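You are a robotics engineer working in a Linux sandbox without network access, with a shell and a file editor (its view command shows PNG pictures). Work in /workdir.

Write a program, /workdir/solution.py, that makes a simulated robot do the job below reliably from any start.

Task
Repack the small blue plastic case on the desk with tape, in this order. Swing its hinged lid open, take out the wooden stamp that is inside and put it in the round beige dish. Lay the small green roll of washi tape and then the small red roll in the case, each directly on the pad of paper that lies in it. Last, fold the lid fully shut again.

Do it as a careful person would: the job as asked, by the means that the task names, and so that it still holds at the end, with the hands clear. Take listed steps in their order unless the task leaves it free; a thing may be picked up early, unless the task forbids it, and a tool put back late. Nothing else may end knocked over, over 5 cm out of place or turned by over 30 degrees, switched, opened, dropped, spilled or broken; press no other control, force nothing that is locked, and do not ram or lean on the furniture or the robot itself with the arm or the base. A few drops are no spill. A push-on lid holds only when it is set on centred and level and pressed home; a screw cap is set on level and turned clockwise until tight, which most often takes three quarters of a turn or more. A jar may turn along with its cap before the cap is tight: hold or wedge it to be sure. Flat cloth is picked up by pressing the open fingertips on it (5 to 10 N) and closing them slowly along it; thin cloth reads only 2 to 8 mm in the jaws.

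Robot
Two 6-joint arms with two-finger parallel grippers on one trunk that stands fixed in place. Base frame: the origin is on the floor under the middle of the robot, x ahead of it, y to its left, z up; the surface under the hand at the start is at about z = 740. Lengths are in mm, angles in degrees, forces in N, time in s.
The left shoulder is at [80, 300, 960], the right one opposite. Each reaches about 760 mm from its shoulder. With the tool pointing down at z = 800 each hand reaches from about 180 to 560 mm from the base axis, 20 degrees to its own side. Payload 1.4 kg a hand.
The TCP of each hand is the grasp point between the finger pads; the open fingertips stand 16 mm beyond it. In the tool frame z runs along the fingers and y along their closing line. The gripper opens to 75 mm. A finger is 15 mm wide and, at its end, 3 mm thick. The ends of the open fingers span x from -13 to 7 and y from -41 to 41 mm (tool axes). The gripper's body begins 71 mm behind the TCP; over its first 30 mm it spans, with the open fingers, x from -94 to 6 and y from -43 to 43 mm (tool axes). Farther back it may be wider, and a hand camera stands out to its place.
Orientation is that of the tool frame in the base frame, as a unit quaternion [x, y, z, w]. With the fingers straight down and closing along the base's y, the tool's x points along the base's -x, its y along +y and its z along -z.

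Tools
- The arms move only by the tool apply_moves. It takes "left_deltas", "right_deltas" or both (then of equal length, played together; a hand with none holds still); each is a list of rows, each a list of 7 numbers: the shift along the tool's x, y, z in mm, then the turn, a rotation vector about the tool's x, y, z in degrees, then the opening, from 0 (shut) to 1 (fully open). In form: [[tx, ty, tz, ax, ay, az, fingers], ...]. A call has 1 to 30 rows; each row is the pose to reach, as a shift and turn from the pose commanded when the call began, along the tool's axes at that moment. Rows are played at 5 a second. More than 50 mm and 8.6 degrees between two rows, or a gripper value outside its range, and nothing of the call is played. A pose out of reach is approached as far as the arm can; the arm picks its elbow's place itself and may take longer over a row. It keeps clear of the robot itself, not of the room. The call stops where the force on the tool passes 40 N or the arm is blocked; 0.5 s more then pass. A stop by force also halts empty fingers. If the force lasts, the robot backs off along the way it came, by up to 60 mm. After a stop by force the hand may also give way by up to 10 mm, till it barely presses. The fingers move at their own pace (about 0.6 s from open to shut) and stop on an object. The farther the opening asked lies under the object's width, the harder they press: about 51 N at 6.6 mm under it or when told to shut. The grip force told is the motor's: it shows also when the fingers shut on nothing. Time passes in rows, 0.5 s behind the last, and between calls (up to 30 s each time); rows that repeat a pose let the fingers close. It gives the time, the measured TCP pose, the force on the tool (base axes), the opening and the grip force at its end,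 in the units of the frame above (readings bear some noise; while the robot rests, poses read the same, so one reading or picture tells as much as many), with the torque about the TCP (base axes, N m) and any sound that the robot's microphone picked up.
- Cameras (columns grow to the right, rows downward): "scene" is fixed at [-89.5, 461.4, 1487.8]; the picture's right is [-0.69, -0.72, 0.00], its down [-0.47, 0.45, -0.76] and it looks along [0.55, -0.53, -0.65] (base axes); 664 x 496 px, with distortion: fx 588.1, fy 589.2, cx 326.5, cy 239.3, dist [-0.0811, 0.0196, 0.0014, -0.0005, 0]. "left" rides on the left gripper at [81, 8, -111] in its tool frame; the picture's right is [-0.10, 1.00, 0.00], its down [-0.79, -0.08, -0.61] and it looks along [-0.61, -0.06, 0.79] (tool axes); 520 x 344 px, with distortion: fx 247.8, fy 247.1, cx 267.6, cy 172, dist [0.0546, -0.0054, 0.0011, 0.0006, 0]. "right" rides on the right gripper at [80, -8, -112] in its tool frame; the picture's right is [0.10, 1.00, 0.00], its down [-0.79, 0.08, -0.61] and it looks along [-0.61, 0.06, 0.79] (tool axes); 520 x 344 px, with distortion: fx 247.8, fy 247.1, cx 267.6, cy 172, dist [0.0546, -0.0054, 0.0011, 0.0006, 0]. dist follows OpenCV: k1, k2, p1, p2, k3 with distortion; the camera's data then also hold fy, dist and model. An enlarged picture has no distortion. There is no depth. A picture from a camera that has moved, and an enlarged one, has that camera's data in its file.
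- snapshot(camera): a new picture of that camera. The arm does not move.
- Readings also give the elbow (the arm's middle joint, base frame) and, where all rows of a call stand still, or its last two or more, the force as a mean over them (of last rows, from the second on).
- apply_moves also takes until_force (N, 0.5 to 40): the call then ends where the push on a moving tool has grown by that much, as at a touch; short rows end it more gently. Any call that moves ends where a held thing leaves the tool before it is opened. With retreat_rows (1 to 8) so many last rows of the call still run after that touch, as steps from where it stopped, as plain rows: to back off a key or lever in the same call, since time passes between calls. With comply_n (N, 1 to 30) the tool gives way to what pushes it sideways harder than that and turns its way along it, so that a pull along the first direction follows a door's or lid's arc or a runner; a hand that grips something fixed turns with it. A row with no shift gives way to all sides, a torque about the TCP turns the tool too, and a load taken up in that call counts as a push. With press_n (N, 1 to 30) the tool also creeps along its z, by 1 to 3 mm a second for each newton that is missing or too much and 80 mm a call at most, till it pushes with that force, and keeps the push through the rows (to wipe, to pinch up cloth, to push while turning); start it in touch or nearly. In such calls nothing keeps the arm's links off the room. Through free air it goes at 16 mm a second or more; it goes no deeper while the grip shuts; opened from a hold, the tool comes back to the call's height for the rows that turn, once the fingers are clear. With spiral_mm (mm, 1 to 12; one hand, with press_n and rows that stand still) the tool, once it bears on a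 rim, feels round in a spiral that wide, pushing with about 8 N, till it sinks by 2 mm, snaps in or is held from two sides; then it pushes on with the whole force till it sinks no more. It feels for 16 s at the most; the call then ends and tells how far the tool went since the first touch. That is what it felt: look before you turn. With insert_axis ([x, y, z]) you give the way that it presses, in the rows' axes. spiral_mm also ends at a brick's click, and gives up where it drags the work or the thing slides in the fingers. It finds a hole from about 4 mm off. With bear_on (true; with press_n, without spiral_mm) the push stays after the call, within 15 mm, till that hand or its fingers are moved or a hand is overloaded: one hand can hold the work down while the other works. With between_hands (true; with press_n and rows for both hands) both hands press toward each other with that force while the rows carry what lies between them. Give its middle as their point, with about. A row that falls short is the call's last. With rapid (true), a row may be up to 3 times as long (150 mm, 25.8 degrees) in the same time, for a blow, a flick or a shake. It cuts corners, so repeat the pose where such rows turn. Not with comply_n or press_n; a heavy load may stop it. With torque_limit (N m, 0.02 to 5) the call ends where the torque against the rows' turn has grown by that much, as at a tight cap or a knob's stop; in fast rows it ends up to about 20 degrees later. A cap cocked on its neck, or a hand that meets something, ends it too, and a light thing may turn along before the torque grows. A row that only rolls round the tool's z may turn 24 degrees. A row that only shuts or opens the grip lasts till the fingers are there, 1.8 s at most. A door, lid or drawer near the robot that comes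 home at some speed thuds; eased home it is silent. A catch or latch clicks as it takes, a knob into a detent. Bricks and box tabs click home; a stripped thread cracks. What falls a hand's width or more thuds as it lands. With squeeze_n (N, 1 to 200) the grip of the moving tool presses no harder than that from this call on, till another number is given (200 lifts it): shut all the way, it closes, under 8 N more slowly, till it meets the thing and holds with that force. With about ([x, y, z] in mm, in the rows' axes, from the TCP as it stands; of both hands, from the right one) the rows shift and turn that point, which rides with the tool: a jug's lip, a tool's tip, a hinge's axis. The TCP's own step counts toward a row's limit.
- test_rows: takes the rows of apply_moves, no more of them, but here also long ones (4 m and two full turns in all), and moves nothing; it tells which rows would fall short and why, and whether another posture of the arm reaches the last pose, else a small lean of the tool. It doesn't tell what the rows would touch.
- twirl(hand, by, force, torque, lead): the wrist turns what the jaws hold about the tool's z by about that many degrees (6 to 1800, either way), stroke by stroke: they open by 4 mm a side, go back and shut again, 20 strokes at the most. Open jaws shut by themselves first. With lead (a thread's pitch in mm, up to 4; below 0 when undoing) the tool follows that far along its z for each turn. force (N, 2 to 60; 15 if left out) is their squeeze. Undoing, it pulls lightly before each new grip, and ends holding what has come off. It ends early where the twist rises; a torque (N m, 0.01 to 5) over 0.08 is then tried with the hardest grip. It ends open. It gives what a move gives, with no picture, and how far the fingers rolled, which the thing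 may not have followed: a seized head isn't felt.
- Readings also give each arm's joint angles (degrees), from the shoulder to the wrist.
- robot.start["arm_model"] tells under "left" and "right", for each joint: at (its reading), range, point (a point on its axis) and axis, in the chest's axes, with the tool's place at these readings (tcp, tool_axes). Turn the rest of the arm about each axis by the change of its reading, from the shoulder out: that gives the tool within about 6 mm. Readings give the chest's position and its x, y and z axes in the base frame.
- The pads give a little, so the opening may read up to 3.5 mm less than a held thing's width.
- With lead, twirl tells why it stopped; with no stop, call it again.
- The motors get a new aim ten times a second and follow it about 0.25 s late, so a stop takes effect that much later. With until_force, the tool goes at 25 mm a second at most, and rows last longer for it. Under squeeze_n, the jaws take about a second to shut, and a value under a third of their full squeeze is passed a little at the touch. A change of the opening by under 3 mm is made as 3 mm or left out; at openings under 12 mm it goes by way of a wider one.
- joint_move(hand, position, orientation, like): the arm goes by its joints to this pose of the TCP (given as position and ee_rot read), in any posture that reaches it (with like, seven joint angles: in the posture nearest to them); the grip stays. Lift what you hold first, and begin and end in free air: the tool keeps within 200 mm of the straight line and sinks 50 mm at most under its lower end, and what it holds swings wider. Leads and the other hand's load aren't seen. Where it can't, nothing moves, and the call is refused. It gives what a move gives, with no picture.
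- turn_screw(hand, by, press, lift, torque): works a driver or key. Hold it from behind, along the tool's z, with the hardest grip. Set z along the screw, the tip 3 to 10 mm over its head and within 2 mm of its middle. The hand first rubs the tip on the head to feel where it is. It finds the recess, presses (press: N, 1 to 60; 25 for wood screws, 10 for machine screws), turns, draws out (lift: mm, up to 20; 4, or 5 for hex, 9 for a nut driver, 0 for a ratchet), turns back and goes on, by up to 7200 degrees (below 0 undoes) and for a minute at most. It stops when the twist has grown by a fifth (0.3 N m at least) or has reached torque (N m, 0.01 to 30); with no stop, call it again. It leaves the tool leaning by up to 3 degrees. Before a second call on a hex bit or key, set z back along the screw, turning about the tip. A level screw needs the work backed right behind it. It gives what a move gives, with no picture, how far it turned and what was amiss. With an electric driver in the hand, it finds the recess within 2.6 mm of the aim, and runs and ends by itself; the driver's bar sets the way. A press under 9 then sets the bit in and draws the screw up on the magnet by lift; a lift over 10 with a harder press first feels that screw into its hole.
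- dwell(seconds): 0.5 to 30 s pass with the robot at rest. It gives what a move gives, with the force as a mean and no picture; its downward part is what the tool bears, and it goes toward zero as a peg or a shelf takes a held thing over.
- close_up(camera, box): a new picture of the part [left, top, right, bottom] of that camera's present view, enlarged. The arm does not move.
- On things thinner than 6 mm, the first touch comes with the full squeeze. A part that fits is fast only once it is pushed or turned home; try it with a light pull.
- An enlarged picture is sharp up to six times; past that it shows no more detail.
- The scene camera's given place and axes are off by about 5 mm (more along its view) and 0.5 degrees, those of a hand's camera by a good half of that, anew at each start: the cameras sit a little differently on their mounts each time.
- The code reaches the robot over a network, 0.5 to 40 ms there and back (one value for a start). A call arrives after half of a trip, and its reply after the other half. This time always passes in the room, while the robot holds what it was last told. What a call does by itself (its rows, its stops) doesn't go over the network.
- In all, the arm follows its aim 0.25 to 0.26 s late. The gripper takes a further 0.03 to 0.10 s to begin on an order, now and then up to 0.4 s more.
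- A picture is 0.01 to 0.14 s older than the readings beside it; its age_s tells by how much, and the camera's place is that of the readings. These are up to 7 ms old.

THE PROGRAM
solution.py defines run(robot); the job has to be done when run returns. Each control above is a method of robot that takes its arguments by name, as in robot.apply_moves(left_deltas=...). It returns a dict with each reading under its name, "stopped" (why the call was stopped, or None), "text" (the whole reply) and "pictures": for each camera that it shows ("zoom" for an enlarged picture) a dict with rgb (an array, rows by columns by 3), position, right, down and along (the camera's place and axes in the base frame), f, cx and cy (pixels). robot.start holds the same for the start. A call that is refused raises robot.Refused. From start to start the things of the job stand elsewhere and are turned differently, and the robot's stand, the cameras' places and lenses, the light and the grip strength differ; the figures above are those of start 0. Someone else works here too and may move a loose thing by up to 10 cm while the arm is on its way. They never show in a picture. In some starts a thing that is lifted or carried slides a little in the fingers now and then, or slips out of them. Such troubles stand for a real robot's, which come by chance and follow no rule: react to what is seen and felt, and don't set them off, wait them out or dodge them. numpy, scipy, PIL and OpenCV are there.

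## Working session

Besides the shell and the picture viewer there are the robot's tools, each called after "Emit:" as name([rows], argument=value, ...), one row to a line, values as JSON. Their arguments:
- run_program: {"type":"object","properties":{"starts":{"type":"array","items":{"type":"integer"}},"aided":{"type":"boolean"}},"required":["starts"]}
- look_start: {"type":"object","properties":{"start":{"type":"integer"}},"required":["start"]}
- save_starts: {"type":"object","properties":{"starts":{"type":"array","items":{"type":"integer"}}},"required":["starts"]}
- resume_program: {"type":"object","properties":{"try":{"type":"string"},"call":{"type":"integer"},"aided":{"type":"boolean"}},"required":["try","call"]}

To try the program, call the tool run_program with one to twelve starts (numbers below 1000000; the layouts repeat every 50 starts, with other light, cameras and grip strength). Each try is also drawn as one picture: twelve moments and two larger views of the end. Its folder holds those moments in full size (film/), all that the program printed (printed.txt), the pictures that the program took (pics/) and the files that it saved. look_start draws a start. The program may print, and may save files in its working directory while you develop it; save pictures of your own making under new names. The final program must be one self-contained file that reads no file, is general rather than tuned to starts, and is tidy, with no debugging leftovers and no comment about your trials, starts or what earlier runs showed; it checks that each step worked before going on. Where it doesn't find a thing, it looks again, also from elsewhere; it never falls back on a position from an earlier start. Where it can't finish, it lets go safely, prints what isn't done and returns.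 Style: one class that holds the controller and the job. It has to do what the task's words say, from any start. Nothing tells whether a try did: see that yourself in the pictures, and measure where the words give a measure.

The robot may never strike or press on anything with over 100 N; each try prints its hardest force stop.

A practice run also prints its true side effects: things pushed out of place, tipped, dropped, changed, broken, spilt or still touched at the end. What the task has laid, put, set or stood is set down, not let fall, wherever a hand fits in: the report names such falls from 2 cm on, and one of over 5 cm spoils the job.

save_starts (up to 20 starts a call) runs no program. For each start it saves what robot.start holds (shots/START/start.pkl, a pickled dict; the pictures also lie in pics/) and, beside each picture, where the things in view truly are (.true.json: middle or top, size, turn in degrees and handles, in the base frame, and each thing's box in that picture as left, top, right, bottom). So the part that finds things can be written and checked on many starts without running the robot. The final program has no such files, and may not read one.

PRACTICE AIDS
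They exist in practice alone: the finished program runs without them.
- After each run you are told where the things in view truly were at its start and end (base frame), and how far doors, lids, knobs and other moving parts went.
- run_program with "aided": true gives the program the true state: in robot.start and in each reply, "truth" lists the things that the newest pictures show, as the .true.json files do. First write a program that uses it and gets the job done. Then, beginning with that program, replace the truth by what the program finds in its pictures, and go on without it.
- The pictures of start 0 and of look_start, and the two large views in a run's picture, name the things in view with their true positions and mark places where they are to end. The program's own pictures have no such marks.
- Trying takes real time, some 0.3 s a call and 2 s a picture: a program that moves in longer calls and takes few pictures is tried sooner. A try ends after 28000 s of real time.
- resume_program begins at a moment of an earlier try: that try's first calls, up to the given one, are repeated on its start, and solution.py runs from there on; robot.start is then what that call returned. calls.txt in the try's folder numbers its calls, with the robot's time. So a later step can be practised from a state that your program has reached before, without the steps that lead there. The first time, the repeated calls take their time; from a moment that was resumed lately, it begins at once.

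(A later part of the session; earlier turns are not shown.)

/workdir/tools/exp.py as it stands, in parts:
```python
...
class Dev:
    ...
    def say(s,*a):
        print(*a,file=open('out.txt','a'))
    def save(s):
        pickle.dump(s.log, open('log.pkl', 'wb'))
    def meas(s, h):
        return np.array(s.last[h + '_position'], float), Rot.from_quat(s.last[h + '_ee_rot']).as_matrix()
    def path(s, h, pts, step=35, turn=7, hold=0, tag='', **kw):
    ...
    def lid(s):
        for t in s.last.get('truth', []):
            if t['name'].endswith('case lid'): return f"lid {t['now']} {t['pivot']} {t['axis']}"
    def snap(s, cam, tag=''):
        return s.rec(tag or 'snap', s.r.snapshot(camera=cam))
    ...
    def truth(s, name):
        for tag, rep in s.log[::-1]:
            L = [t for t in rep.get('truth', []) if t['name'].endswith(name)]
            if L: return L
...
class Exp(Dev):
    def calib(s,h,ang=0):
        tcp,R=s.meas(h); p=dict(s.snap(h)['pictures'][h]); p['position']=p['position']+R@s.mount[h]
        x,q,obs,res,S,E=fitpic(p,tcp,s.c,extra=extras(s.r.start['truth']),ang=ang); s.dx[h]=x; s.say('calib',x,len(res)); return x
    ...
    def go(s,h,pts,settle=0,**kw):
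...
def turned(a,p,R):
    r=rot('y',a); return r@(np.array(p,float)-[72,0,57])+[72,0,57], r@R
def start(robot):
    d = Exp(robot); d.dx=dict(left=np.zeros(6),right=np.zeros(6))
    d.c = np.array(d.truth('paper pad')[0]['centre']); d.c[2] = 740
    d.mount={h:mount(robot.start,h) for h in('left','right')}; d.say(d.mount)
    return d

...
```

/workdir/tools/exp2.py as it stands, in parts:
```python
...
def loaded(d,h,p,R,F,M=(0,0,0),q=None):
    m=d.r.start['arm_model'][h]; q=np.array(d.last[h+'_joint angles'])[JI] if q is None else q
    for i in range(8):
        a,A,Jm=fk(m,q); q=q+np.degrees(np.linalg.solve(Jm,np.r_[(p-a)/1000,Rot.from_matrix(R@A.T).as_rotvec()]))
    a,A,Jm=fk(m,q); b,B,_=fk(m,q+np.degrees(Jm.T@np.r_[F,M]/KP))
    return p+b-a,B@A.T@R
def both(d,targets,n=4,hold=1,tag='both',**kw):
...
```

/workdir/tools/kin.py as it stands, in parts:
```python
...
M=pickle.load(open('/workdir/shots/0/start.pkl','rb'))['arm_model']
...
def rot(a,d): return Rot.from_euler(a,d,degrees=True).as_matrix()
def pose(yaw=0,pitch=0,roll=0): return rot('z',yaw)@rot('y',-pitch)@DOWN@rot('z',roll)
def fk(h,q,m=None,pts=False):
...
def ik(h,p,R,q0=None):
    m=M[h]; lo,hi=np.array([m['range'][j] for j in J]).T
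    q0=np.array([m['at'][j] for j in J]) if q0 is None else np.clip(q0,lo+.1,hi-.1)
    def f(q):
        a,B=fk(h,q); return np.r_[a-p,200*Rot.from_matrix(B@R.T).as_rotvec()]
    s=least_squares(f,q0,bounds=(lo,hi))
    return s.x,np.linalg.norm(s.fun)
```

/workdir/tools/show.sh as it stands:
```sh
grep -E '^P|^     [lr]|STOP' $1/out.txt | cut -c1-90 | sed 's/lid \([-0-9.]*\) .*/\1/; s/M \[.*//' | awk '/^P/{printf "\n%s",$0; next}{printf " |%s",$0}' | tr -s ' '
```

View /workdir/start0/pics/000_scene.png

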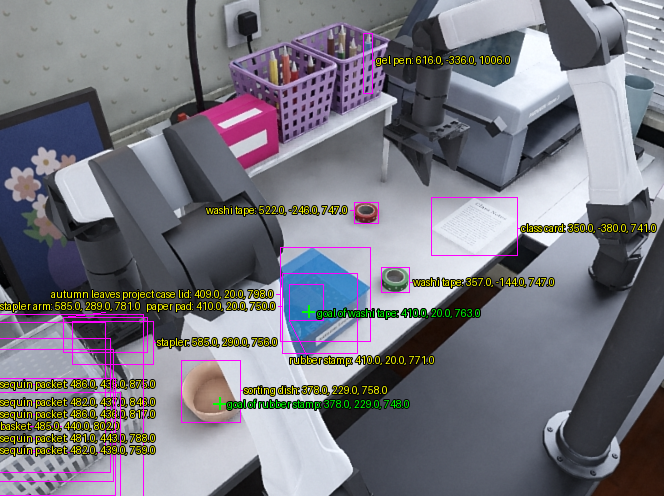

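```bash
cd /workdir; ls runs/015_start3 runs/015_start3/pics runs/015_start3/film; bash tools/show.sh runs/015_start3; echo; cat runs/015_start3/solution.py 2>/dev/null | sed -n '/^def run/,$p'; ls view | tail -30; cat tools/sheet.py
```

```text
runs/015_start3:
calls.txt
film
film.png
log.pkl
out.txt
pics
printed.txt
solution.py

runs/015_start3/film:
00_0s.png
01_6s.png
02_6s.png
03_12s.png
04_19s.png
05_23s.png
06_23s.png
07_29s.png
08_34s.png
09_38s.png
10_38s.png
11_38s.png

runs/015_start3/pics:
000_left.json
000_left.png
000_right.json
000_right.png
000_scene.json
000_scene.png
002_right.json
002_right.png
004_right.json
004_right.png
007_right.json
007_right.png
009_left.json
009_left.png
011_left.json
011_left.png
019_left.json
019_left.png
022_left.json
022_left.png
023_zoom.json
023_zoom.png
026_right.json
026_right.png
027_left.json
027_left.png
030_right.json
030_right.png
031_scene.json
031_scene.png
033_left.json
033_left.png
035_left.json
035_left.png
037_left.json
037_left.png
039_left.json
039_left.png
042_left.json
042_left.png
044_left.json
044_left.png
046_left.json
046_left.png
048_left.json
048_left.png
050_left.json
050_left.png
053_left.json
053_left.png
055_left.json
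055_left.png
057_left.json
057_left.png
059_left.json
059_left.png
060_scene.json
060_scene.png
061_right.json
061_right.png

P3 L0 24.2 None -0.0 | l [-85.8 -0.4 61.2] F [3.8, -2.6, 1.1] | r [-43.3 -89.4 52. ] F [-3.4, -0.7, -0.6] 
P6 L1 25.3 None 0.0 | l [-87. -0.4 61.6] F [6.0, -1.4, 0.7] | r [-42.4 -90.2 52.6] F [-7.7, -0.4, 0.3] 
P9 L2 26.4 None 0.0 | l [-88.1 0.3 60.6] F [8.2, -2.1, -0.3] | r [-41.5 -90.5 52.8] F [-9.3, -0.3, -0.3] 
P12 L3 27.6 None 0.0 | l [-89.5 0.1 60.6] F [10.2, 0.1, -0.3] | r [-40.3 -91.1 53.2] F [-10.5, -0.3, 2.0] 
P12 L5 28.7 None 0.1 | l [-89.3 -0.3 61. ] F [9.0, 0.8, -0.5] | r [-40.5 -91.4 52.8] F [-10.4, 0.2, 3.6] 
P12 L7 29.9 None 0.1 | l [-89.1 -1. 61.5] F [9.2, 0.3, -0.2] | r [-40.8 -91.6 52.1] F [-10.9, 0.2, 4.3] 
P12 L9 31.0 None 0.2 | l [-88.4 -3.2 62.4] F [11.4, -2.2, -1.9] | r [-40.9 -92.9 51.1] F [-10.4, -0.6, 7.1] 
P14 L11 32.1 None 2.2 | l [-88.9 -5.4 67.5] F [10.3, 1.0, -6.9] | r [-38.9 -96.1 49.4] F [-13.4, -0.2, 7.8] 
P16 L13 33.2 None 2.2 | l [-89.3 -5.7 67.6] F [14.2, 0.5, -7.5] | r [-38.5 -96.5 49.2] F [-14.7, -1.3, 9.9] 
P18 L15 34.4 None 2.2 | l [-90. -5.7 67.5] F [14.9, 1.3, -10.3] | r [-38.3 -96.6 49.2] F [-15.2, -1.5, 10.5] 
P20 L17 35.5 None 2.2 | l [-90.4 -6. 67.6] F [17.2, -0.2, -11.1] | r [-37.9 -97.4 49. ] F [-17.2, -0.5, 12.8] 
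P21 L20 36.6 None 2.3 | l [-90. -7.2 68.5] F [18.7, -1.0, -13.3] | r [-37.8 -97.8 48.5] F [-20.1, -1.3, 15.7] 
P22 L23 37.8 None 2.3 | l [-90. -7.5 68.8] F [17.5, 2.7, -16.3] | r [-37.7 -98.5 48.2] F [-18.5, -0.2, 17.3] 
def run(robot):
    d = start(robot)
    h='right'; Rr=rot('y',-10)@pose(62,46)
    d.go(h,[([-115,-50,130],pose(15,25))],hold=2); d.calib(h)
    d.go(h,[([-115,-110,90],pose(45,40))],hold=2); d.calib(h)
    def tcp(A): return np.array(A)-Rr@[-5,37.5,16]
    d.go(h,[(tcp([-95,-85,45]),Rr,1.)],hold=2); d.snap(h)
    h='left'; R=rot('x',-5)@pose(0,35)
    d.go(h,[([-110,40,150],pose(-20,20)),([-110,0,105],R,0.8)],hold=2); d.calib(h)
    d.go(h,[([-105,0,85],R,0.8)],hold=2); d.calib(h)
    T=np.array([-70.5,0,53])-R@[-5.3,0,16]
    d.go(h,[(T+[-10,0,0],R,0.8)],hold=2,settle=2)
    d.go(h,[(T,R,0.8)],hold=2,settle=2,step=4); d.snap(h)
    d.path(h,[(d.cmd[h][0],None,0.)],hold=4); d.snap(h); d.zoom(h,[200,120,335,210])
    yh=-58
    d.go('right',[(tcp([-82,yh,38]),Rr,1.)],hold=2,settle=2); d.snap('right'); d.snap('left')
    d.go('right',[(tcp([-72,yh,38]),Rr,1.)],hold=2,settle=1,step=6); d.snap('right'); d.snap('scene')
    L0,R0=d.meas('left'),d.meas('right')
    tipr=R0[1]@[-5,37.5,16]/1000; tipl=(np.array([-74,0,57.5])-T)/1000
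    for P,L in ((3,0),(6,1),(9,2),(12,3),(12,5),(12,7),(12,9),(14,11),(16,13),(18,15),(20,17),(21,20),(22,23)):
        D=max(L-1,0)
        Fr=np.array([P,0,-D]); Fl=np.array([-P,0,L])
        Ml=np.array([yh*max(L-2,0),0,yh*P])/1000
        r=both(d,dict(left=(*loaded(d,'left',*L0,Fl,Ml+np.cross(tipl,Fl)),0),right=(*loaded(d,'right',*R0,Fr,np.cross(tipr,Fr)),1)),n=2,hold=1,tag=f'P{P} L{L}')
        d.snap('left')
        if d.truth('case lid')[0]['now']>3 or r['stopped']: break
    d.snap('scene'); d.snap('right')
    d.save()
a.png
all.pkl
m.png
m2.png
import cv2,numpy as np,sys
# sheet.py out cols W files...
out,cols,W=sys.argv[1],int(sys.argv[2]),int(sys.argv[3])
ims=[]
for f in sys.argv[4:]:
    im=cv2.imread(f); H=int(W*0.75)
    s=min(W/im.shape[1],H/im.shape[0]); im=cv2.resize(im,None,fx=s,fy=s,interpolation=cv2.INTER_AREA if s<1 else cv2.INTER_CUBIC)
    c=np.zeros((H,W,3),np.uint8); c[:im.shape[0],:im.shape[1]]=im[:H,:W]
    cv2.putText(c,f.split('/')[-1][:-4],(5,20),0,0.6,(0,0,255),2); ims.append(c)
while len(ims)%cols: ims.append(np.zeros_like(ims[0]))
cv2.imwrite(out,np.vstack([np.hstack(ims[i:i+cols]) for i in range(0,len(ims),cols)]))
```

```bash
cd /workdir; P=runs/015_start3/pics; python3 tools/sheet.py view/a.png 2 700 $P/060_scene.png $P/061_right.png $P/059_left.png $P/030_right.png
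```

```text
(no output)
```

View /workdir/view/a.png

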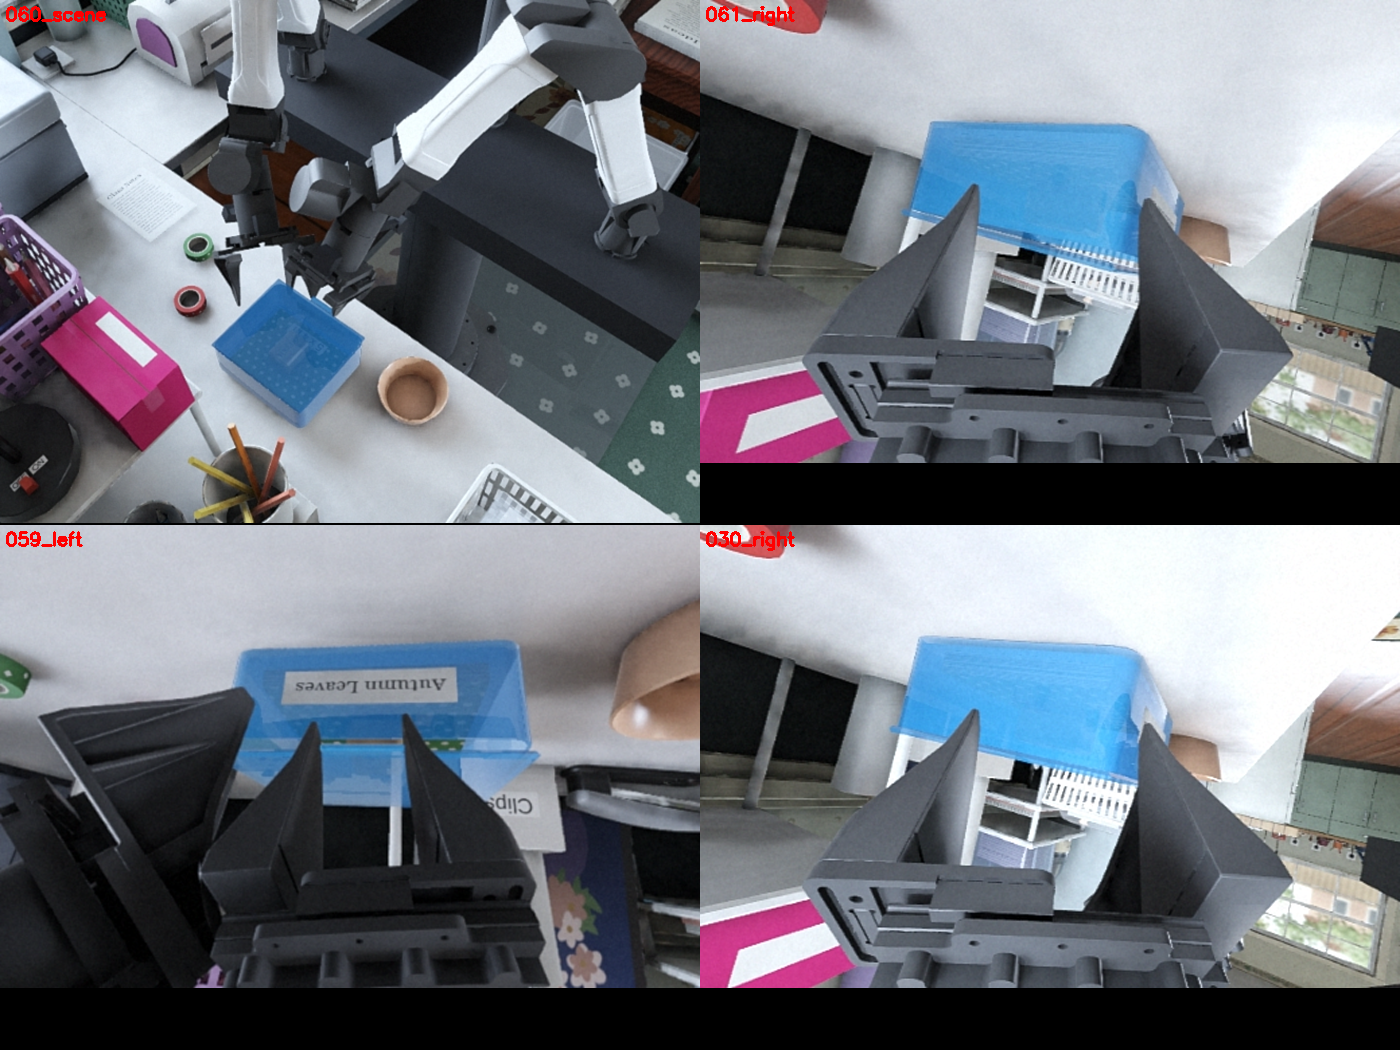

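```bash
cd /workdir; cat > tools/cfg.py <<'EOF'
import numpy as np, sys
sys.path.insert(0,'/workdir/tools')
from kin import *
from scipy.optimize import linprog, minimize
from scipy.spatial import ConvexHull, cKDTree
KP=np.array([80,80,80,10,10,10.])
def jac(h,q):
    m=M[h]; R=np.eye(3); t=np.zeros(3); P=[];A=[]
    for j,a in zip(J,q):
        ax=np.array(m['axis'][j]); ax=ax/np.linalg.norm(ax); p=np.array(m['point'][j])
        P.append(R@p+t); A.append(R@ax)
        r=Rot.from_rotvec(ax*np.radians(a-m['at'][j])).as_matrix(); t=R@(p-r@p)+t; R=R@r
    p=R@np.array(m['tcp'])+t; A=np.array(A)
    return np.r_[np.cross(A,p-np.array(P)).T/1000,A.T]
def box(x,y,z): return np.array([[a,b,c] for a in x for b in y for c in z],float)
def hand(w):
    parts=[]
    for s in(1,-1):
        a=np.array([[-5.3,0,16],[5.9,0,16],[-5.3,3,16],[5.9,3,16],[6.3,5.2,0],[6.3,0,0],[-22.3,0,-4],[-22.3,5.5,-4]])
        b=np.array([[6.3,5.2,0],[6.3,0,0],[-22.3,0,-4],[-22.3,5.5,-4],[3,0,-60],[0,32,-55],[0,32,-64],[-70,0,-60],[-86,32,-55],[-86,32,-64],[-86,0,-64]])
        for v in(a,b):
            v=v.copy(); v[:,1]=s*(v[:,1]+w/2); parts.append(v)
    y=max(w/2+32,58-w/2)
    parts.append(box((-80,-8),(-y,y),(-72,-62)))
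    parts.append(box((-94,6),(-43,43),(-85,-71)))
    t=np.linspace(0,2*np.pi,10,endpoint=False)
    parts.append(np.vstack([np.c_[-44+36*np.cos(t),36*np.sin(t),np.full(10,z)] for z in(-85,-225)]))
    al=np.array([-.61,0,.79]); dn=np.array([-.79,0,-.61])
    parts.append(np.array([np.array([81,0,-111])+al*a+dn*b+[0,c,0] for a in(3,-26) for b in(-22,22) for c in(-26,26)]))
    parts.append(box((-10,70),(-18,18),(-145,-120)))
    return parts
def gjk(A,B):
    D=(A[:,None]-B[None]).reshape(-1,3); from scipy.optimize import nnls
    x,_=nnls(np.r_[D.T,1e4*np.ones((1,len(D)))],np.r_[0,0,0,1e4]); return np.linalg.norm(D.T@x)
def place(parts,p,R): return [v@R.T+p for v in parts]
def dist(A,B):
    best=(1e9,0,0)
    for i,a in enumerate(A):
        for j,b in enumerate(B):
            if np.linalg.norm(np.maximum(0,np.maximum(a.min(0)-b.max(0),b.min(0)-a.max(0))))>best[0]: continue
            d=gjk(a,b)
            if d<best[0]: best=(round(d,1),i,j)
    return best
def defl(h,c,p,R,F,Mo):
    q,e=ik(h,p+c,R); Jm=jac(h,q); q2=q+np.degrees(Jm.T@np.r_[F,Mo]/KP); a,_=fk(h,q2)
    lo,hi=np.array([M[h]['range'][j] for j in J]).T
    return e,np.linalg.norm(a-p-c),min((q2-lo).min(),(hi-q2).min()),a
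def evalc(Ro,Rh,A,w,n,L=10,ratio=1.4,corner=-5.3,side=1,cases=((435,-30),(435,70),(510,-30),(510,70)),verbose=True):
    tab=np.array([-74,0,57.5]); po=np.array([-70.5,0,53])-Ro@[-5.3,0,16]; ph=A-Rh@[corner,side*w/2,16]
    O=place(hand(39),po,Ro); H=place(hand(w),ph,Rh)
    cl=min(dist(O,H),dist([o+[0,0,15] for o in O],H))
    case=[np.vstack([box((-70,70),(-68.5,68.5),(0,56)),box((-58.5,58.5),(-80,80),(0,56)),box((-66.6,66.6),(-76.6,76.6),(0,56))]),box((-69.5,69.5),(-79.5,79.5),(56,64))]
    k=0 if side>0 else 2
    cB=dist(H[2-k:4-k]+H[4:],case)[0]; cA=dist(H[k:k+2],case[1:])[0]
    low=min(v[:,2].min() for v in H[4:])
    D=L-1; P=ratio*D; Fh=P*np.array(n,float)+[0,0,-D]; Fo=-P*np.array(n,float)+[0,0,L]
    Mt=-np.cross(A-tab,Fh)/1000+np.array([A[1]*2.5,0,0])/1000*-1; Mt[1]=0
    pad=np.hypot(Fo[0]/2+Mt[2]/.04,Fo[2]/2-Mt[0]/.04)
    out=[]
    for cx,cy in cases:
        c=np.array([cx,cy,740.])
        a=defl('left',c,po,Ro,Fo,Mt+np.cross(tab-po,Fo)/1000); b=defl('right',c,ph,Rh,Fh,np.cross(A-ph,Fh)/1000)
        out.append(f'[{a[0]:.0f} {a[1]:.0f} {a[2]:.0f} x{a[3][0]:.0f}|{b[0]:.0f} {b[1]:.0f} {b[2]:.0f}]')
    g=np.degrees(np.arccos(-side*Rh[:,1]@n))
    return f'clear {cl} B {cB} A {cA} low {low:.0f} graze {g:.0f} pad {pad:.0f} '+' '.join(out)
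if __name__=='__main__':
    print('015',evalc(rot('x',-5)@pose(0,35),rot('y',-10)@pose(62,46),np.array([-70,-58,38.]),75,[1,0,0]))
    for po in(10,20,35,50):
        for yaw,pit,ln,yh in((62,46,10,-58),(60,54,0,-52),(66,54,0,-55),(72,54,0,-60),(66,54,10,-55),(72,50,15,-60),(55,54,0,-45)):
            print(po,yaw,pit,ln,yh,evalc(pose(0,po),rot('y',-ln)@pose(yaw,pit),np.array([-70,yh,44.]),75,[1,0,0]))
    for po in(20,35):
        for yaw,pit,ln,w in((25,46,0,75),(25,40,15,75),(10,30,30,75),(0,20,40,60)):
            print('side',po,yaw,pit,ln,evalc(pose(0,po),rot('x',ln)@pose(yaw,pit),np.array([-56,-80,44.]),w,[0,1,0],side=-1))
EOF
python3 tools/cfg.py
```

```text
015 clear (np.float64(0.0), 3, 1) B 13.2 A 4.4 low 31 graze 30 pad 28 [0 55 66 x304|0 66 31] [0 46 43 x308|0 62 42] [0 58 68 x378|0 67 49] [0 50 58 x381|0 65 58]
10 62 46 10 -58 clear (np.float64(4.1), 3, 1) B 13.2 A 3.1 low 37 graze 30 pad 28 [0 78 29 x283|0 66 31] [0 77 38 x281|0 62 42] [0 82 16 x355|0 66 49] [0 80 28 x354|0 65 58]
10 60 54 0 -52 clear (np.float64(1.0), 3, 1) B 9.5 A 1.9 low 26 graze 30 pad 26 [0 78 29 x283|0 70 33] [0 77 38 x281|0 66 42] [0 82 16 x355|0 70 52] [0 80 28 x354|0 70 59]
10 66 54 0 -55 clear (np.float64(4.9), 3, 1) B 5.5 A 1.7 low 26 graze 24 pad 27 [0 78 29 x283|0 75 37] [0 77 38 x281|0 70 45] [0 82 16 x355|0 75 56] [0 80 28 x354|0 74 63]
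10 72 54 0 -60 clear (np.float64(11.2), 3, 1) B 3.2 A 1.4 low 26 graze 18 pad 29 [0 78 29 x282|0 80 41] [0 77 38 x281|0 74 48] [0 83 16 x355|0 78 56] [0 80 28 x354|0 77 66]
10 66 54 10 -55 clear (np.float64(13.2), 3, 1) B 5.5 A 3.7 low 16 graze 26 pad 27 [0 78 29 x283|0 67 29] [0 77 38 x281|0 64 38] [0 82 16 x355|0 67 47] [0 80 28 x354|0 68 52]
10 72 50 15 -60 clear (np.float64(16.1), 3, 1) B 3.7 A 4.2 low 27 graze 23 pad 29 [0 78 29 x282|0 68 31] [0 77 38 x281|0 64 40] [0 83 16 x355|0 68 49] [0 80 28 x354|0 68 57]
10 55 54 0 -45 clear (np.float64(0.0), 3, 1) B 8.0 A 2.1 low 26 graze 35 pad 24 [0 77 29 x283|0 66 31] [0 77 37 x281|0 64 41] [0 82 16 x355|0 66 49] [0 80 28 x355|0 67 57]
20 62 46 10 -58 clear (np.float64(0.0), 3, 1) B 13.2 A 3.1 low 37 graze 30 pad 28 [0 67 43 x290|0 66 31] [0 65 53 x290|0 62 42] [0 71 35 x362|0 66 49] [0 67 46 x363|0 65 58]
20 60 54 0 -52 clear (np.float64(0.0), 3, 1) B 9.5 A 1.9 low 26 graze 30 pad 26 [0 66 43 x290|0 70 33] [0 64 53 x290|0 66 42] [0 70 35 x362|0 70 52] [0 67 46 x363|0 70 59]
20 66 54 0 -55 clear (np.float64(0.4), 3, 1) B 5.5 A 1.7 low 26 graze 24 pad 27 [0 67 43 x290|0 75 37] [0 65 53 x290|0 70 45] [0 71 35 x362|0 75 56] [0 67 46 x363|0 74 63]
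20 72 54 0 -60 clear (np.float64(8.6), 3, 1) B 3.2 A 1.4 low 26 graze 18 pad 29 [0 67 43 x289|0 80 41] [0 65 53 x290|0 74 48] [0 71 35 x362|0 78 56] [0 67 46 x362|0 77 66]
20 66 54 10 -55 clear (np.float64(5.8), 3, 1) B 5.5 A 3.7 low 16 graze 26 pad 27 [0 67 43 x290|0 67 29] [0 65 53 x290|0 64 38] [0 71 35 x362|0 67 47] [0 67 46 x363|0 68 52]
20 72 50 15 -60 clear (np.float64(9.9), 3, 1) B 3.7 A 4.2 low 27 graze 23 pad 29 [0 67 43 x289|0 68 31] [0 65 53 x290|0 64 40] [0 71 35 x362|0 68 49] [0 67 46 x362|0 68 57]
20 55 54 0 -45 clear (np.float64(0.0), 3, 1) B 8.0 A 2.1 low 26 graze 35 pad 24 [0 66 43 x290|0 66 31] [0 64 53 x290|0 64 41] [0 70 34 x363|0 66 49] [0 67 46 x363|0 67 57]
35 62 46 10 -58 clear (np.float64(0.0), 3, 1) B 13.2 A 3.1 low 37 graze 30 pad 28 [0 52 65 x305|0 66 31] [0 44 47 x309|0 62 42] [0 55 61 x379|0 66 49] [0 47 61 x382|0 65 58]
35 60 54 0 -52 clear (np.float64(0.0), 3, 1) B 9.5 A 1.9 low 26 graze 30 pad 26 [0 51 64 x305|0 70 33] [0 44 47 x309|0 66 42] [0 54 61 x379|0 70 52] [0 46 61 x382|0 70 59]
35 66 54 0 -55 clear (np.float64(0.0), 4, 1) B 5.5 A 1.7 low 26 graze 24 pad 27 [0 52 64 x305|0 75 37] [0 44 47 x309|0 70 45] [0 55 61 x379|0 75 56] [0 47 61 x382|0 74 63]
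35 72 54 0 -60 clear (np.float64(8.1), 4, 1) B 3.2 A 1.4 low 26 graze 18 pad 29 [0 52 65 x305|0 80 41] [0 44 47 x309|0 74 48] [0 56 61 x379|0 78 56] [0 47 61 x382|0 77 66]
35 66 54 10 -55 clear (np.float64(0.6), 3, 1) B 5.5 A 3.7 low 16 graze 26 pad 27 [0 52 64 x305|0 67 29] [0 44 47 x309|0 64 38] [0 55 61 x379|0 67 47] [0 47 61 x382|0 68 52]
35 72 50 15 -60 clear (np.float64(2.6), 3, 1) B 3.7 A 4.2 low 27 graze 23 pad 29 [0 52 65 x305|0 68 31] [0 44 47 x309|0 64 40] [0 56 61 x379|0 68 49] [0 47 61 x382|0 68 57]
35 55 54 0 -45 clear (np.float64(0.0), 3, 1) B 8.0 A 2.1 low 26 graze 35 pad 24 [0 50 64 x306|0 66 31] [0 43 47 x309|0 64 41] [0 53 61 x380|0 66 49] [0 45 61 x383|0 67 57]
50 62 46 10 -58 clear (np.float64(0.0), 3, 1) B 13.2 A 3.1 low 37 graze 30 pad 28 [0 47 52 x320|0 66 31] [0 33 35 x328|0 62 42] [0 50 57 x396|0 66 49] [0 35 47 x402|0 65 58]
50 60 54 0 -52 clear (np.float64(0.0), 3, 1) B 9.5 A 1.9 low 26 graze 30 pad 26 [0 46 52 x321|0 70 33] [0 31 35 x328|0 66 42] [0 49 57 x397|0 70 52] [0 34 47 x403|0 70 59]
50 66 54 0 -55 clear (np.float64(0.0), 3, 1) B 5.5 A 1.7 low 26 graze 24 pad 27 [0 46 52 x320|0 75 37] [0 32 35 x328|0 70 45] [0 50 57 x396|0 75 56] [0 35 47 x403|0 74 63]
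50 72 54 0 -60 clear (np.float64(8.1), 3, 1) B 3.2 A 1.4 low 26 graze 18 pad 29 [0 48 52 x320|0 80 41] [0 33 35 x327|0 74 48] [0 51 57 x396|0 78 56] [0 36 47 x402|0 77 66]
50 66 54 10 -55 clear (np.float64(0.0), 4, 1) B 5.5 A 3.7 low 16 graze 26 pad 27 [0 46 52 x320|0 67 29] [0 32 35 x328|0 64 38] [0 50 57 x396|0 67 47] [0 35 47 x403|0 68 52]
50 72 50 15 -60 clear (np.float64(1.3), 4, 1) B 3.7 A 4.2 low 27 graze 23 pad 29 [0 48 52 x320|0 68 31] [0 33 35 x327|0 64 40] [0 51 57 x396|0 68 49] [0 36 47 x402|0 68 57]
50 55 54 0 -45 clear (np.float64(0.0), 3, 1) B 8.0 A 2.1 low 26 graze 35 pad 24 [0 44 52 x321|0 66 31] [0 30 35 x328|0 64 41] [0 47 57 x397|0 66 49] [0 32 47 x403|0 67 57]
side 20 25 46 0 clear (np.float64(0.0), 3, 1) B 17.7 A 1.0 low 48 graze 25 pad 23 [0 156 67 x379|0 62 29] [0 138 66 x390|0 70 48] [0 155 62 x449|0 70 43] [0 137 72 x460|0 74 61]
side 20 25 40 15 clear (np.float64(0.0), 3, 0) B 18.2 A 3.6 low 49 graze 29 pad 23 [0 156 67 x379|0 55 26] [0 138 66 x390|0 59 42] [0 155 62 x449|0 67 41] [0 137 72 x460|0 66 56]
side 20 10 30 30 clear (np.float64(0.0), 2, 0) B 14.3 A 6.1 low 76 graze 31 pad 23 [0 156 67 x379|0 48 31] [0 138 66 x390|0 50 45] [0 155 62 x449|0 60 48] [0 137 72 x460|0 59 61]
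side 20 0 20 40 clear (np.float64(0.0), 3, 1) B 15.6 A 8.1 low 80 graze 40 pad 23 [0 156 67 x379|0 39 38] [0 138 66 x390|0 38 49] [0 155 62 x449|0 50 51] [0 137 72 x460|0 49 60]
side 35 25 46 0 clear (np.float64(0.0), 3, 1) B 17.7 A 1.0 low 48 graze 25 pad 23 [0 171 65 x377|0 62 29] [0 158 52 x390|0 70 48] [0 174 73 x450|0 70 43] [0 158 66 x463|0 74 61]
side 35 25 40 15 clear (np.float64(0.0), 3, 0) B 18.2 A 3.6 low 49 graze 29 pad 23 [0 171 65 x377|0 55 26] [0 158 52 x390|0 59 42] [0 174 73 x450|0 67 41] [0 158 66 x463|0 66 56]
side 35 10 30 30 clear (np.float64(0.0), 2, 0) B 14.3 A 6.1 low 76 graze 31 pad 23 [0 171 65 x377|0 48 31] [0 158 52 x390|0 50 45] [0 174 73 x450|0 60 48] [0 158 66 x463|0 59 61]
side 35 0 20 40 clear (np.float64(0.0), 3, 1) B 15.6 A 8.1 low 80 graze 40 pad 23 [0 171 65 x377|0 39 38] [0 158 52 x390|0 38 49] [0 174 73 x450|0 50 51] [0 158 66 x463|0 49 60]
```

```bash
cd /workdir; cat tools/exp.py tools/exp2.py > solution.py; cat >> solution.py <<'EOF'
def run(robot):
    d = start(robot)
    h='right'; Rr=rot('y',-12)@pose(67,51)
    d.go(h,[([-115,-50,130],pose(15,25))],hold=2); d.calib(h)
    d.go(h,[([-115,-110,90],pose(45,40))],hold=2); d.calib(h)
    def tcp(A): return np.array(A)-Rr@[-5,37.5,16]
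    d.go(h,[(tcp([-95,-90,55]),Rr,1.)],hold=2); d.snap(h)
    h='left'; R=rot('x',-2)@pose(0,13)
    d.go(h,[([-110,40,150],pose(-20,20)),([-110,0,105],pose(0,30),0.8)],hold=2); d.calib(h)
    d.go(h,[([-100,0,90],R,0.8)],hold=2); d.calib(h)
    T=np.array([-70.5,0,54])-R@[-5.3,0,16]
    d.go(h,[(T+[-10,0,0],R,0.8)],hold=2,settle=2)
    d.go(h,[(T,R,0.8)],hold=2,settle=2,step=4); d.snap(h)
    d.path(h,[(d.cmd[h][0],None,0.)],hold=4); d.snap(h)
    yh=-58
    d.go('right',[(tcp([-82,yh,42]),Rr,1.)],hold=2,settle=2); d.snap('right'); d.snap('left')
    d.go('right',[(tcp([-72,yh,42]),Rr,1.)],hold=2,settle=1,step=6); d.snap('right'); d.snap('scene')
    L0,R0=d.meas('left'),d.meas('right')
    tipr=R0[1]@[-5,37.5,16]/1000; tipl=(np.array([-74,0,57.5])-T)/1000
    for P,L in ((3,0),(6,2),(7,4),(8.5,6),(10,7),(11,8),(12,9),(13,10),(14,11),(15,12),(16,13),(16.5,14)):
        D=max(L-1.5,0)
        Fr=np.array([P,0,-D]); Fl=np.array([-P,0,L])
        Ml=np.array([yh*max(L-2.5,0),0,yh*P])/1000
        r=both(d,dict(left=(*loaded(d,'left',*L0,Fl,Ml+np.cross(tipl,Fl)),0),right=(*loaded(d,'right',*R0,Fr,np.cross(tipr,Fr)),1)),n=2,hold=1,tag=f'P{P} L{L}')
        d.snap('left'); d.say('   ',d.lid())
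        if d.truth('case lid')[0]['now']>1.5 or r['stopped']: break
    d.snap('scene'); d.snap('right')
    if not r['stopped']:
        p=d.meas('left')[0]
        r=both(d,dict(left=(np.r_[L0[0][:2],max(p[2],L0[0][2]+15)+5],L0[1],0),right=(R0[0]+[-5,0,0],R0[1],1)),n=4,hold=2,tag='relax')
        d.snap('left'); d.snap('scene'); d.say('   ',d.lid())
        d.path('right',[(R0[0]+[-20,-60,10],None)],hold=1)
        for a in(15,30):
            d.go('left',[(*turned(a,T,R)[:1],R,0)],hold=2,settle=1); d.snap('left'); d.say('   ',d.lid())
        d.path('left',[(d.cmd['left'][0],None,.8)],hold=4); d.snap('left'); d.say('   ',d.lid())
        robot.dwell(seconds=3); d.snap('left'); d.say('   ',d.lid())
    d.save()
EOF
```

```text
(no output)
```

Emit:
run_program(starts=[3,19], aided=true)

```text
start 3: the program ran to its end; ended at 47 s after 60 calls; force stops 0; side effects: none; picture: runs/019_start3/film.png
truly, at the start (base frame, mm): autumn leaves project case lid middle [459.0, 20.0, 798.0], turned to -0.0 degrees (shut 0.0, open 170.0); rubber stamp middle [460.0, 20.0, 771.0], turned -180.0 degrees; sorting dish middle [399.0, 187.0, 758.0], turned 163.0 degrees; washi tape middle [410.0, -233.0, 747.0], turned -90.0 degrees; paper pad middle [460.0, 20.0, 750.0], turned -90.0 degrees; washi tape middle [489.0, -167.0, 747.0], turned 136.0 degrees; class card middle [400.0, -380.0, 741.0], turned -180.0 degrees; sequin packet middle [536.0, 435.0, 875.0], turned 179.0 degrees; sequin packet middle [532.0, 437.0, 846.0], turned 180.0 degrees; sequin packet middle [536.0, 436.0, 817.0], turned 178.0 degrees; basket middle [535.0, 440.0, 802.0], turned -90.0 degrees; sequin packet middle [531.0, 443.0, 788.0], turned -179.0 degrees; sequin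 packet middle [532.0, 439.0, 759.0], turned -178.0 degrees; stapler arm middle [635.0, 289.0, 781.0], turned to -0.0 degrees (shut 0.0, open 9.0); stapler middle [635.0, 290.0, 756.0], turned -100.0 degrees; coloured pencil middle [648.0, 164.0, 910.0], turned -176.0 degrees
truly, at the end (base frame, mm): autumn leaves project case lid middle [468.0, 18.0, 801.0], turned to 2.6 degrees (shut 0.0, open 170.0); rubber stamp middle [468.0, 18.0, 771.0], turned 179.0 degrees; sorting dish middle [399.0, 187.0, 758.0], turned 163.0 degrees; washi tape middle [410.0, -233.0, 747.0], turned -90.0 degrees; paper pad middle [468.0, 18.0, 750.0], turned -91.0 degrees; washi tape middle [489.0, -167.0, 747.0], turned 136.0 degrees; project case middle [469.0, 18.0, 768.0], turned -91.0 degrees; class card middle [400.0, -380.0, 741.0], turned -180.0 degrees; coloured pencil middle [646.0, 148.0, 910.0], turned -117.0 degrees; gem box middle [665.0, -15.0, 982.0], turned -90.0 degrees; coloured pencil middle [658.0, 140.0, 910.0], turned -56.0 degrees; coloured pencil middle [648.0, 164.0, 910.0], turned -176.0 degrees; pen cup middle [660.0, 155.0, 890.0], turned 180.0 degrees; coloured pencil middle [672.0, 146.0, 910.0], turned 4.0 degrees; coloured pencil middle [662.0, 170.0, 910.0], turned 124.0 degrees; clips carton middle [660.0, 150.0, 785.0], turned -90.0 degrees
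truly, parts that move: autumn leaves project case lid turns from 0 (shut) to 170 (open) degrees: -0 at the start, -0 to 29.4 on the way, 2.6 at the end; stapler arm turns from 0 (shut) to 9 (open) degrees: -0 at the start, -0 to -0 on the way, -0 at the end

start 19: the program ran to its end; ended at 38 s after 51 calls; force stops 0; side effects: none; picture: runs/019_start19/film.png
truly, at the start (base frame, mm): autumn leaves project case lid middle [509.0, 20.0, 798.0], turned to -0.0 degrees (shut 0.0, open 170.0); rubber stamp middle [510.0, 20.0, 771.0], turned -180.0 degrees; sorting dish middle [478.0, 200.0, 758.0], turned 101.0 degrees; washi tape middle [470.0, -187.0, 747.0], turned -57.0 degrees; paper pad middle [510.0, 20.0, 750.0], turned -90.0 degrees; washi tape middle [618.0, -183.0, 747.0], turned -28.0 degrees; class card middle [450.0, -380.0, 741.0], turned -180.0 degrees; sequin packet middle [586.0, 435.0, 875.0], turned 179.0 degrees; sequin packet middle [582.0, 437.0, 846.0], turned 180.0 degrees; sequin packet middle [586.0, 436.0, 817.0], turned 178.0 degrees; sequin packet middle [581.0, 443.0, 788.0], turned -179.0 degrees; basket middle [585.0, 440.0, 802.0], turned -90.0 degrees; sequin packet middle [582.0, 439.0, 759.0], turned -178.0 degrees; stapler arm middle [685.0, 289.0, 781.0], turned to -0.0 degrees (shut 0.0, open 9.0); stapler middle [685.0, 290.0, 756.0], turned -100.0 degrees; project case middle [510.0, 20.0, 768.0], turned -90.0 degrees
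truly, at the end (base frame, mm): autumn leaves project case lid middle [517.0, 25.0, 798.0], turned to -0.0 degrees (shut 0.0, open 170.0); rubber stamp middle [516.0, 29.0, 771.0], turned -160.0 degrees; sorting dish middle [478.0, 200.0, 758.0], turned 101.0 degrees; washi tape middle [470.0, -187.0, 747.0], turned -57.0 degrees; paper pad middle [517.0, 29.0, 750.0], turned -70.0 degrees; washi tape middle [618.0, -183.0, 747.0], turned -28.0 degrees; project case middle [518.0, 25.0, 768.0], turned -66.0 degrees; gel pen middle [705.0, -159.0, 979.0], turned -31.0 degrees; gel pen middle [721.0, -155.0, 1006.0], turned -180.0 degrees; class card middle [450.0, -380.0, 741.0], turned -180.0 degrees; gel pen middle [748.0, -127.0, 963.0], turned 75.0 degrees; gel pen middle [717.0, -190.0, 1006.0], turned -177.0 degrees; gem box middle [715.0, -15.0, 982.0], turned -90.0 degrees; basket middle [750.0, -155.0, 997.0], turned -90.0 degrees; desk riser middle [790.0, -165.0, 840.0], turned -90.0 degrees; gel pen middle [720.0, -268.0, 1006.0], turned 180.0 degrees
truly, parts that move: autumn leaves project case lid turns from 0 (shut) to 170 (open) degrees: -0 at the start, -0 to 0.1 on the way, -0 at the end; stapler arm turns from 0 (shut) to 9 (open) degrees: -0 at the start, -0 to -0 on the way, -0 at the end
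```

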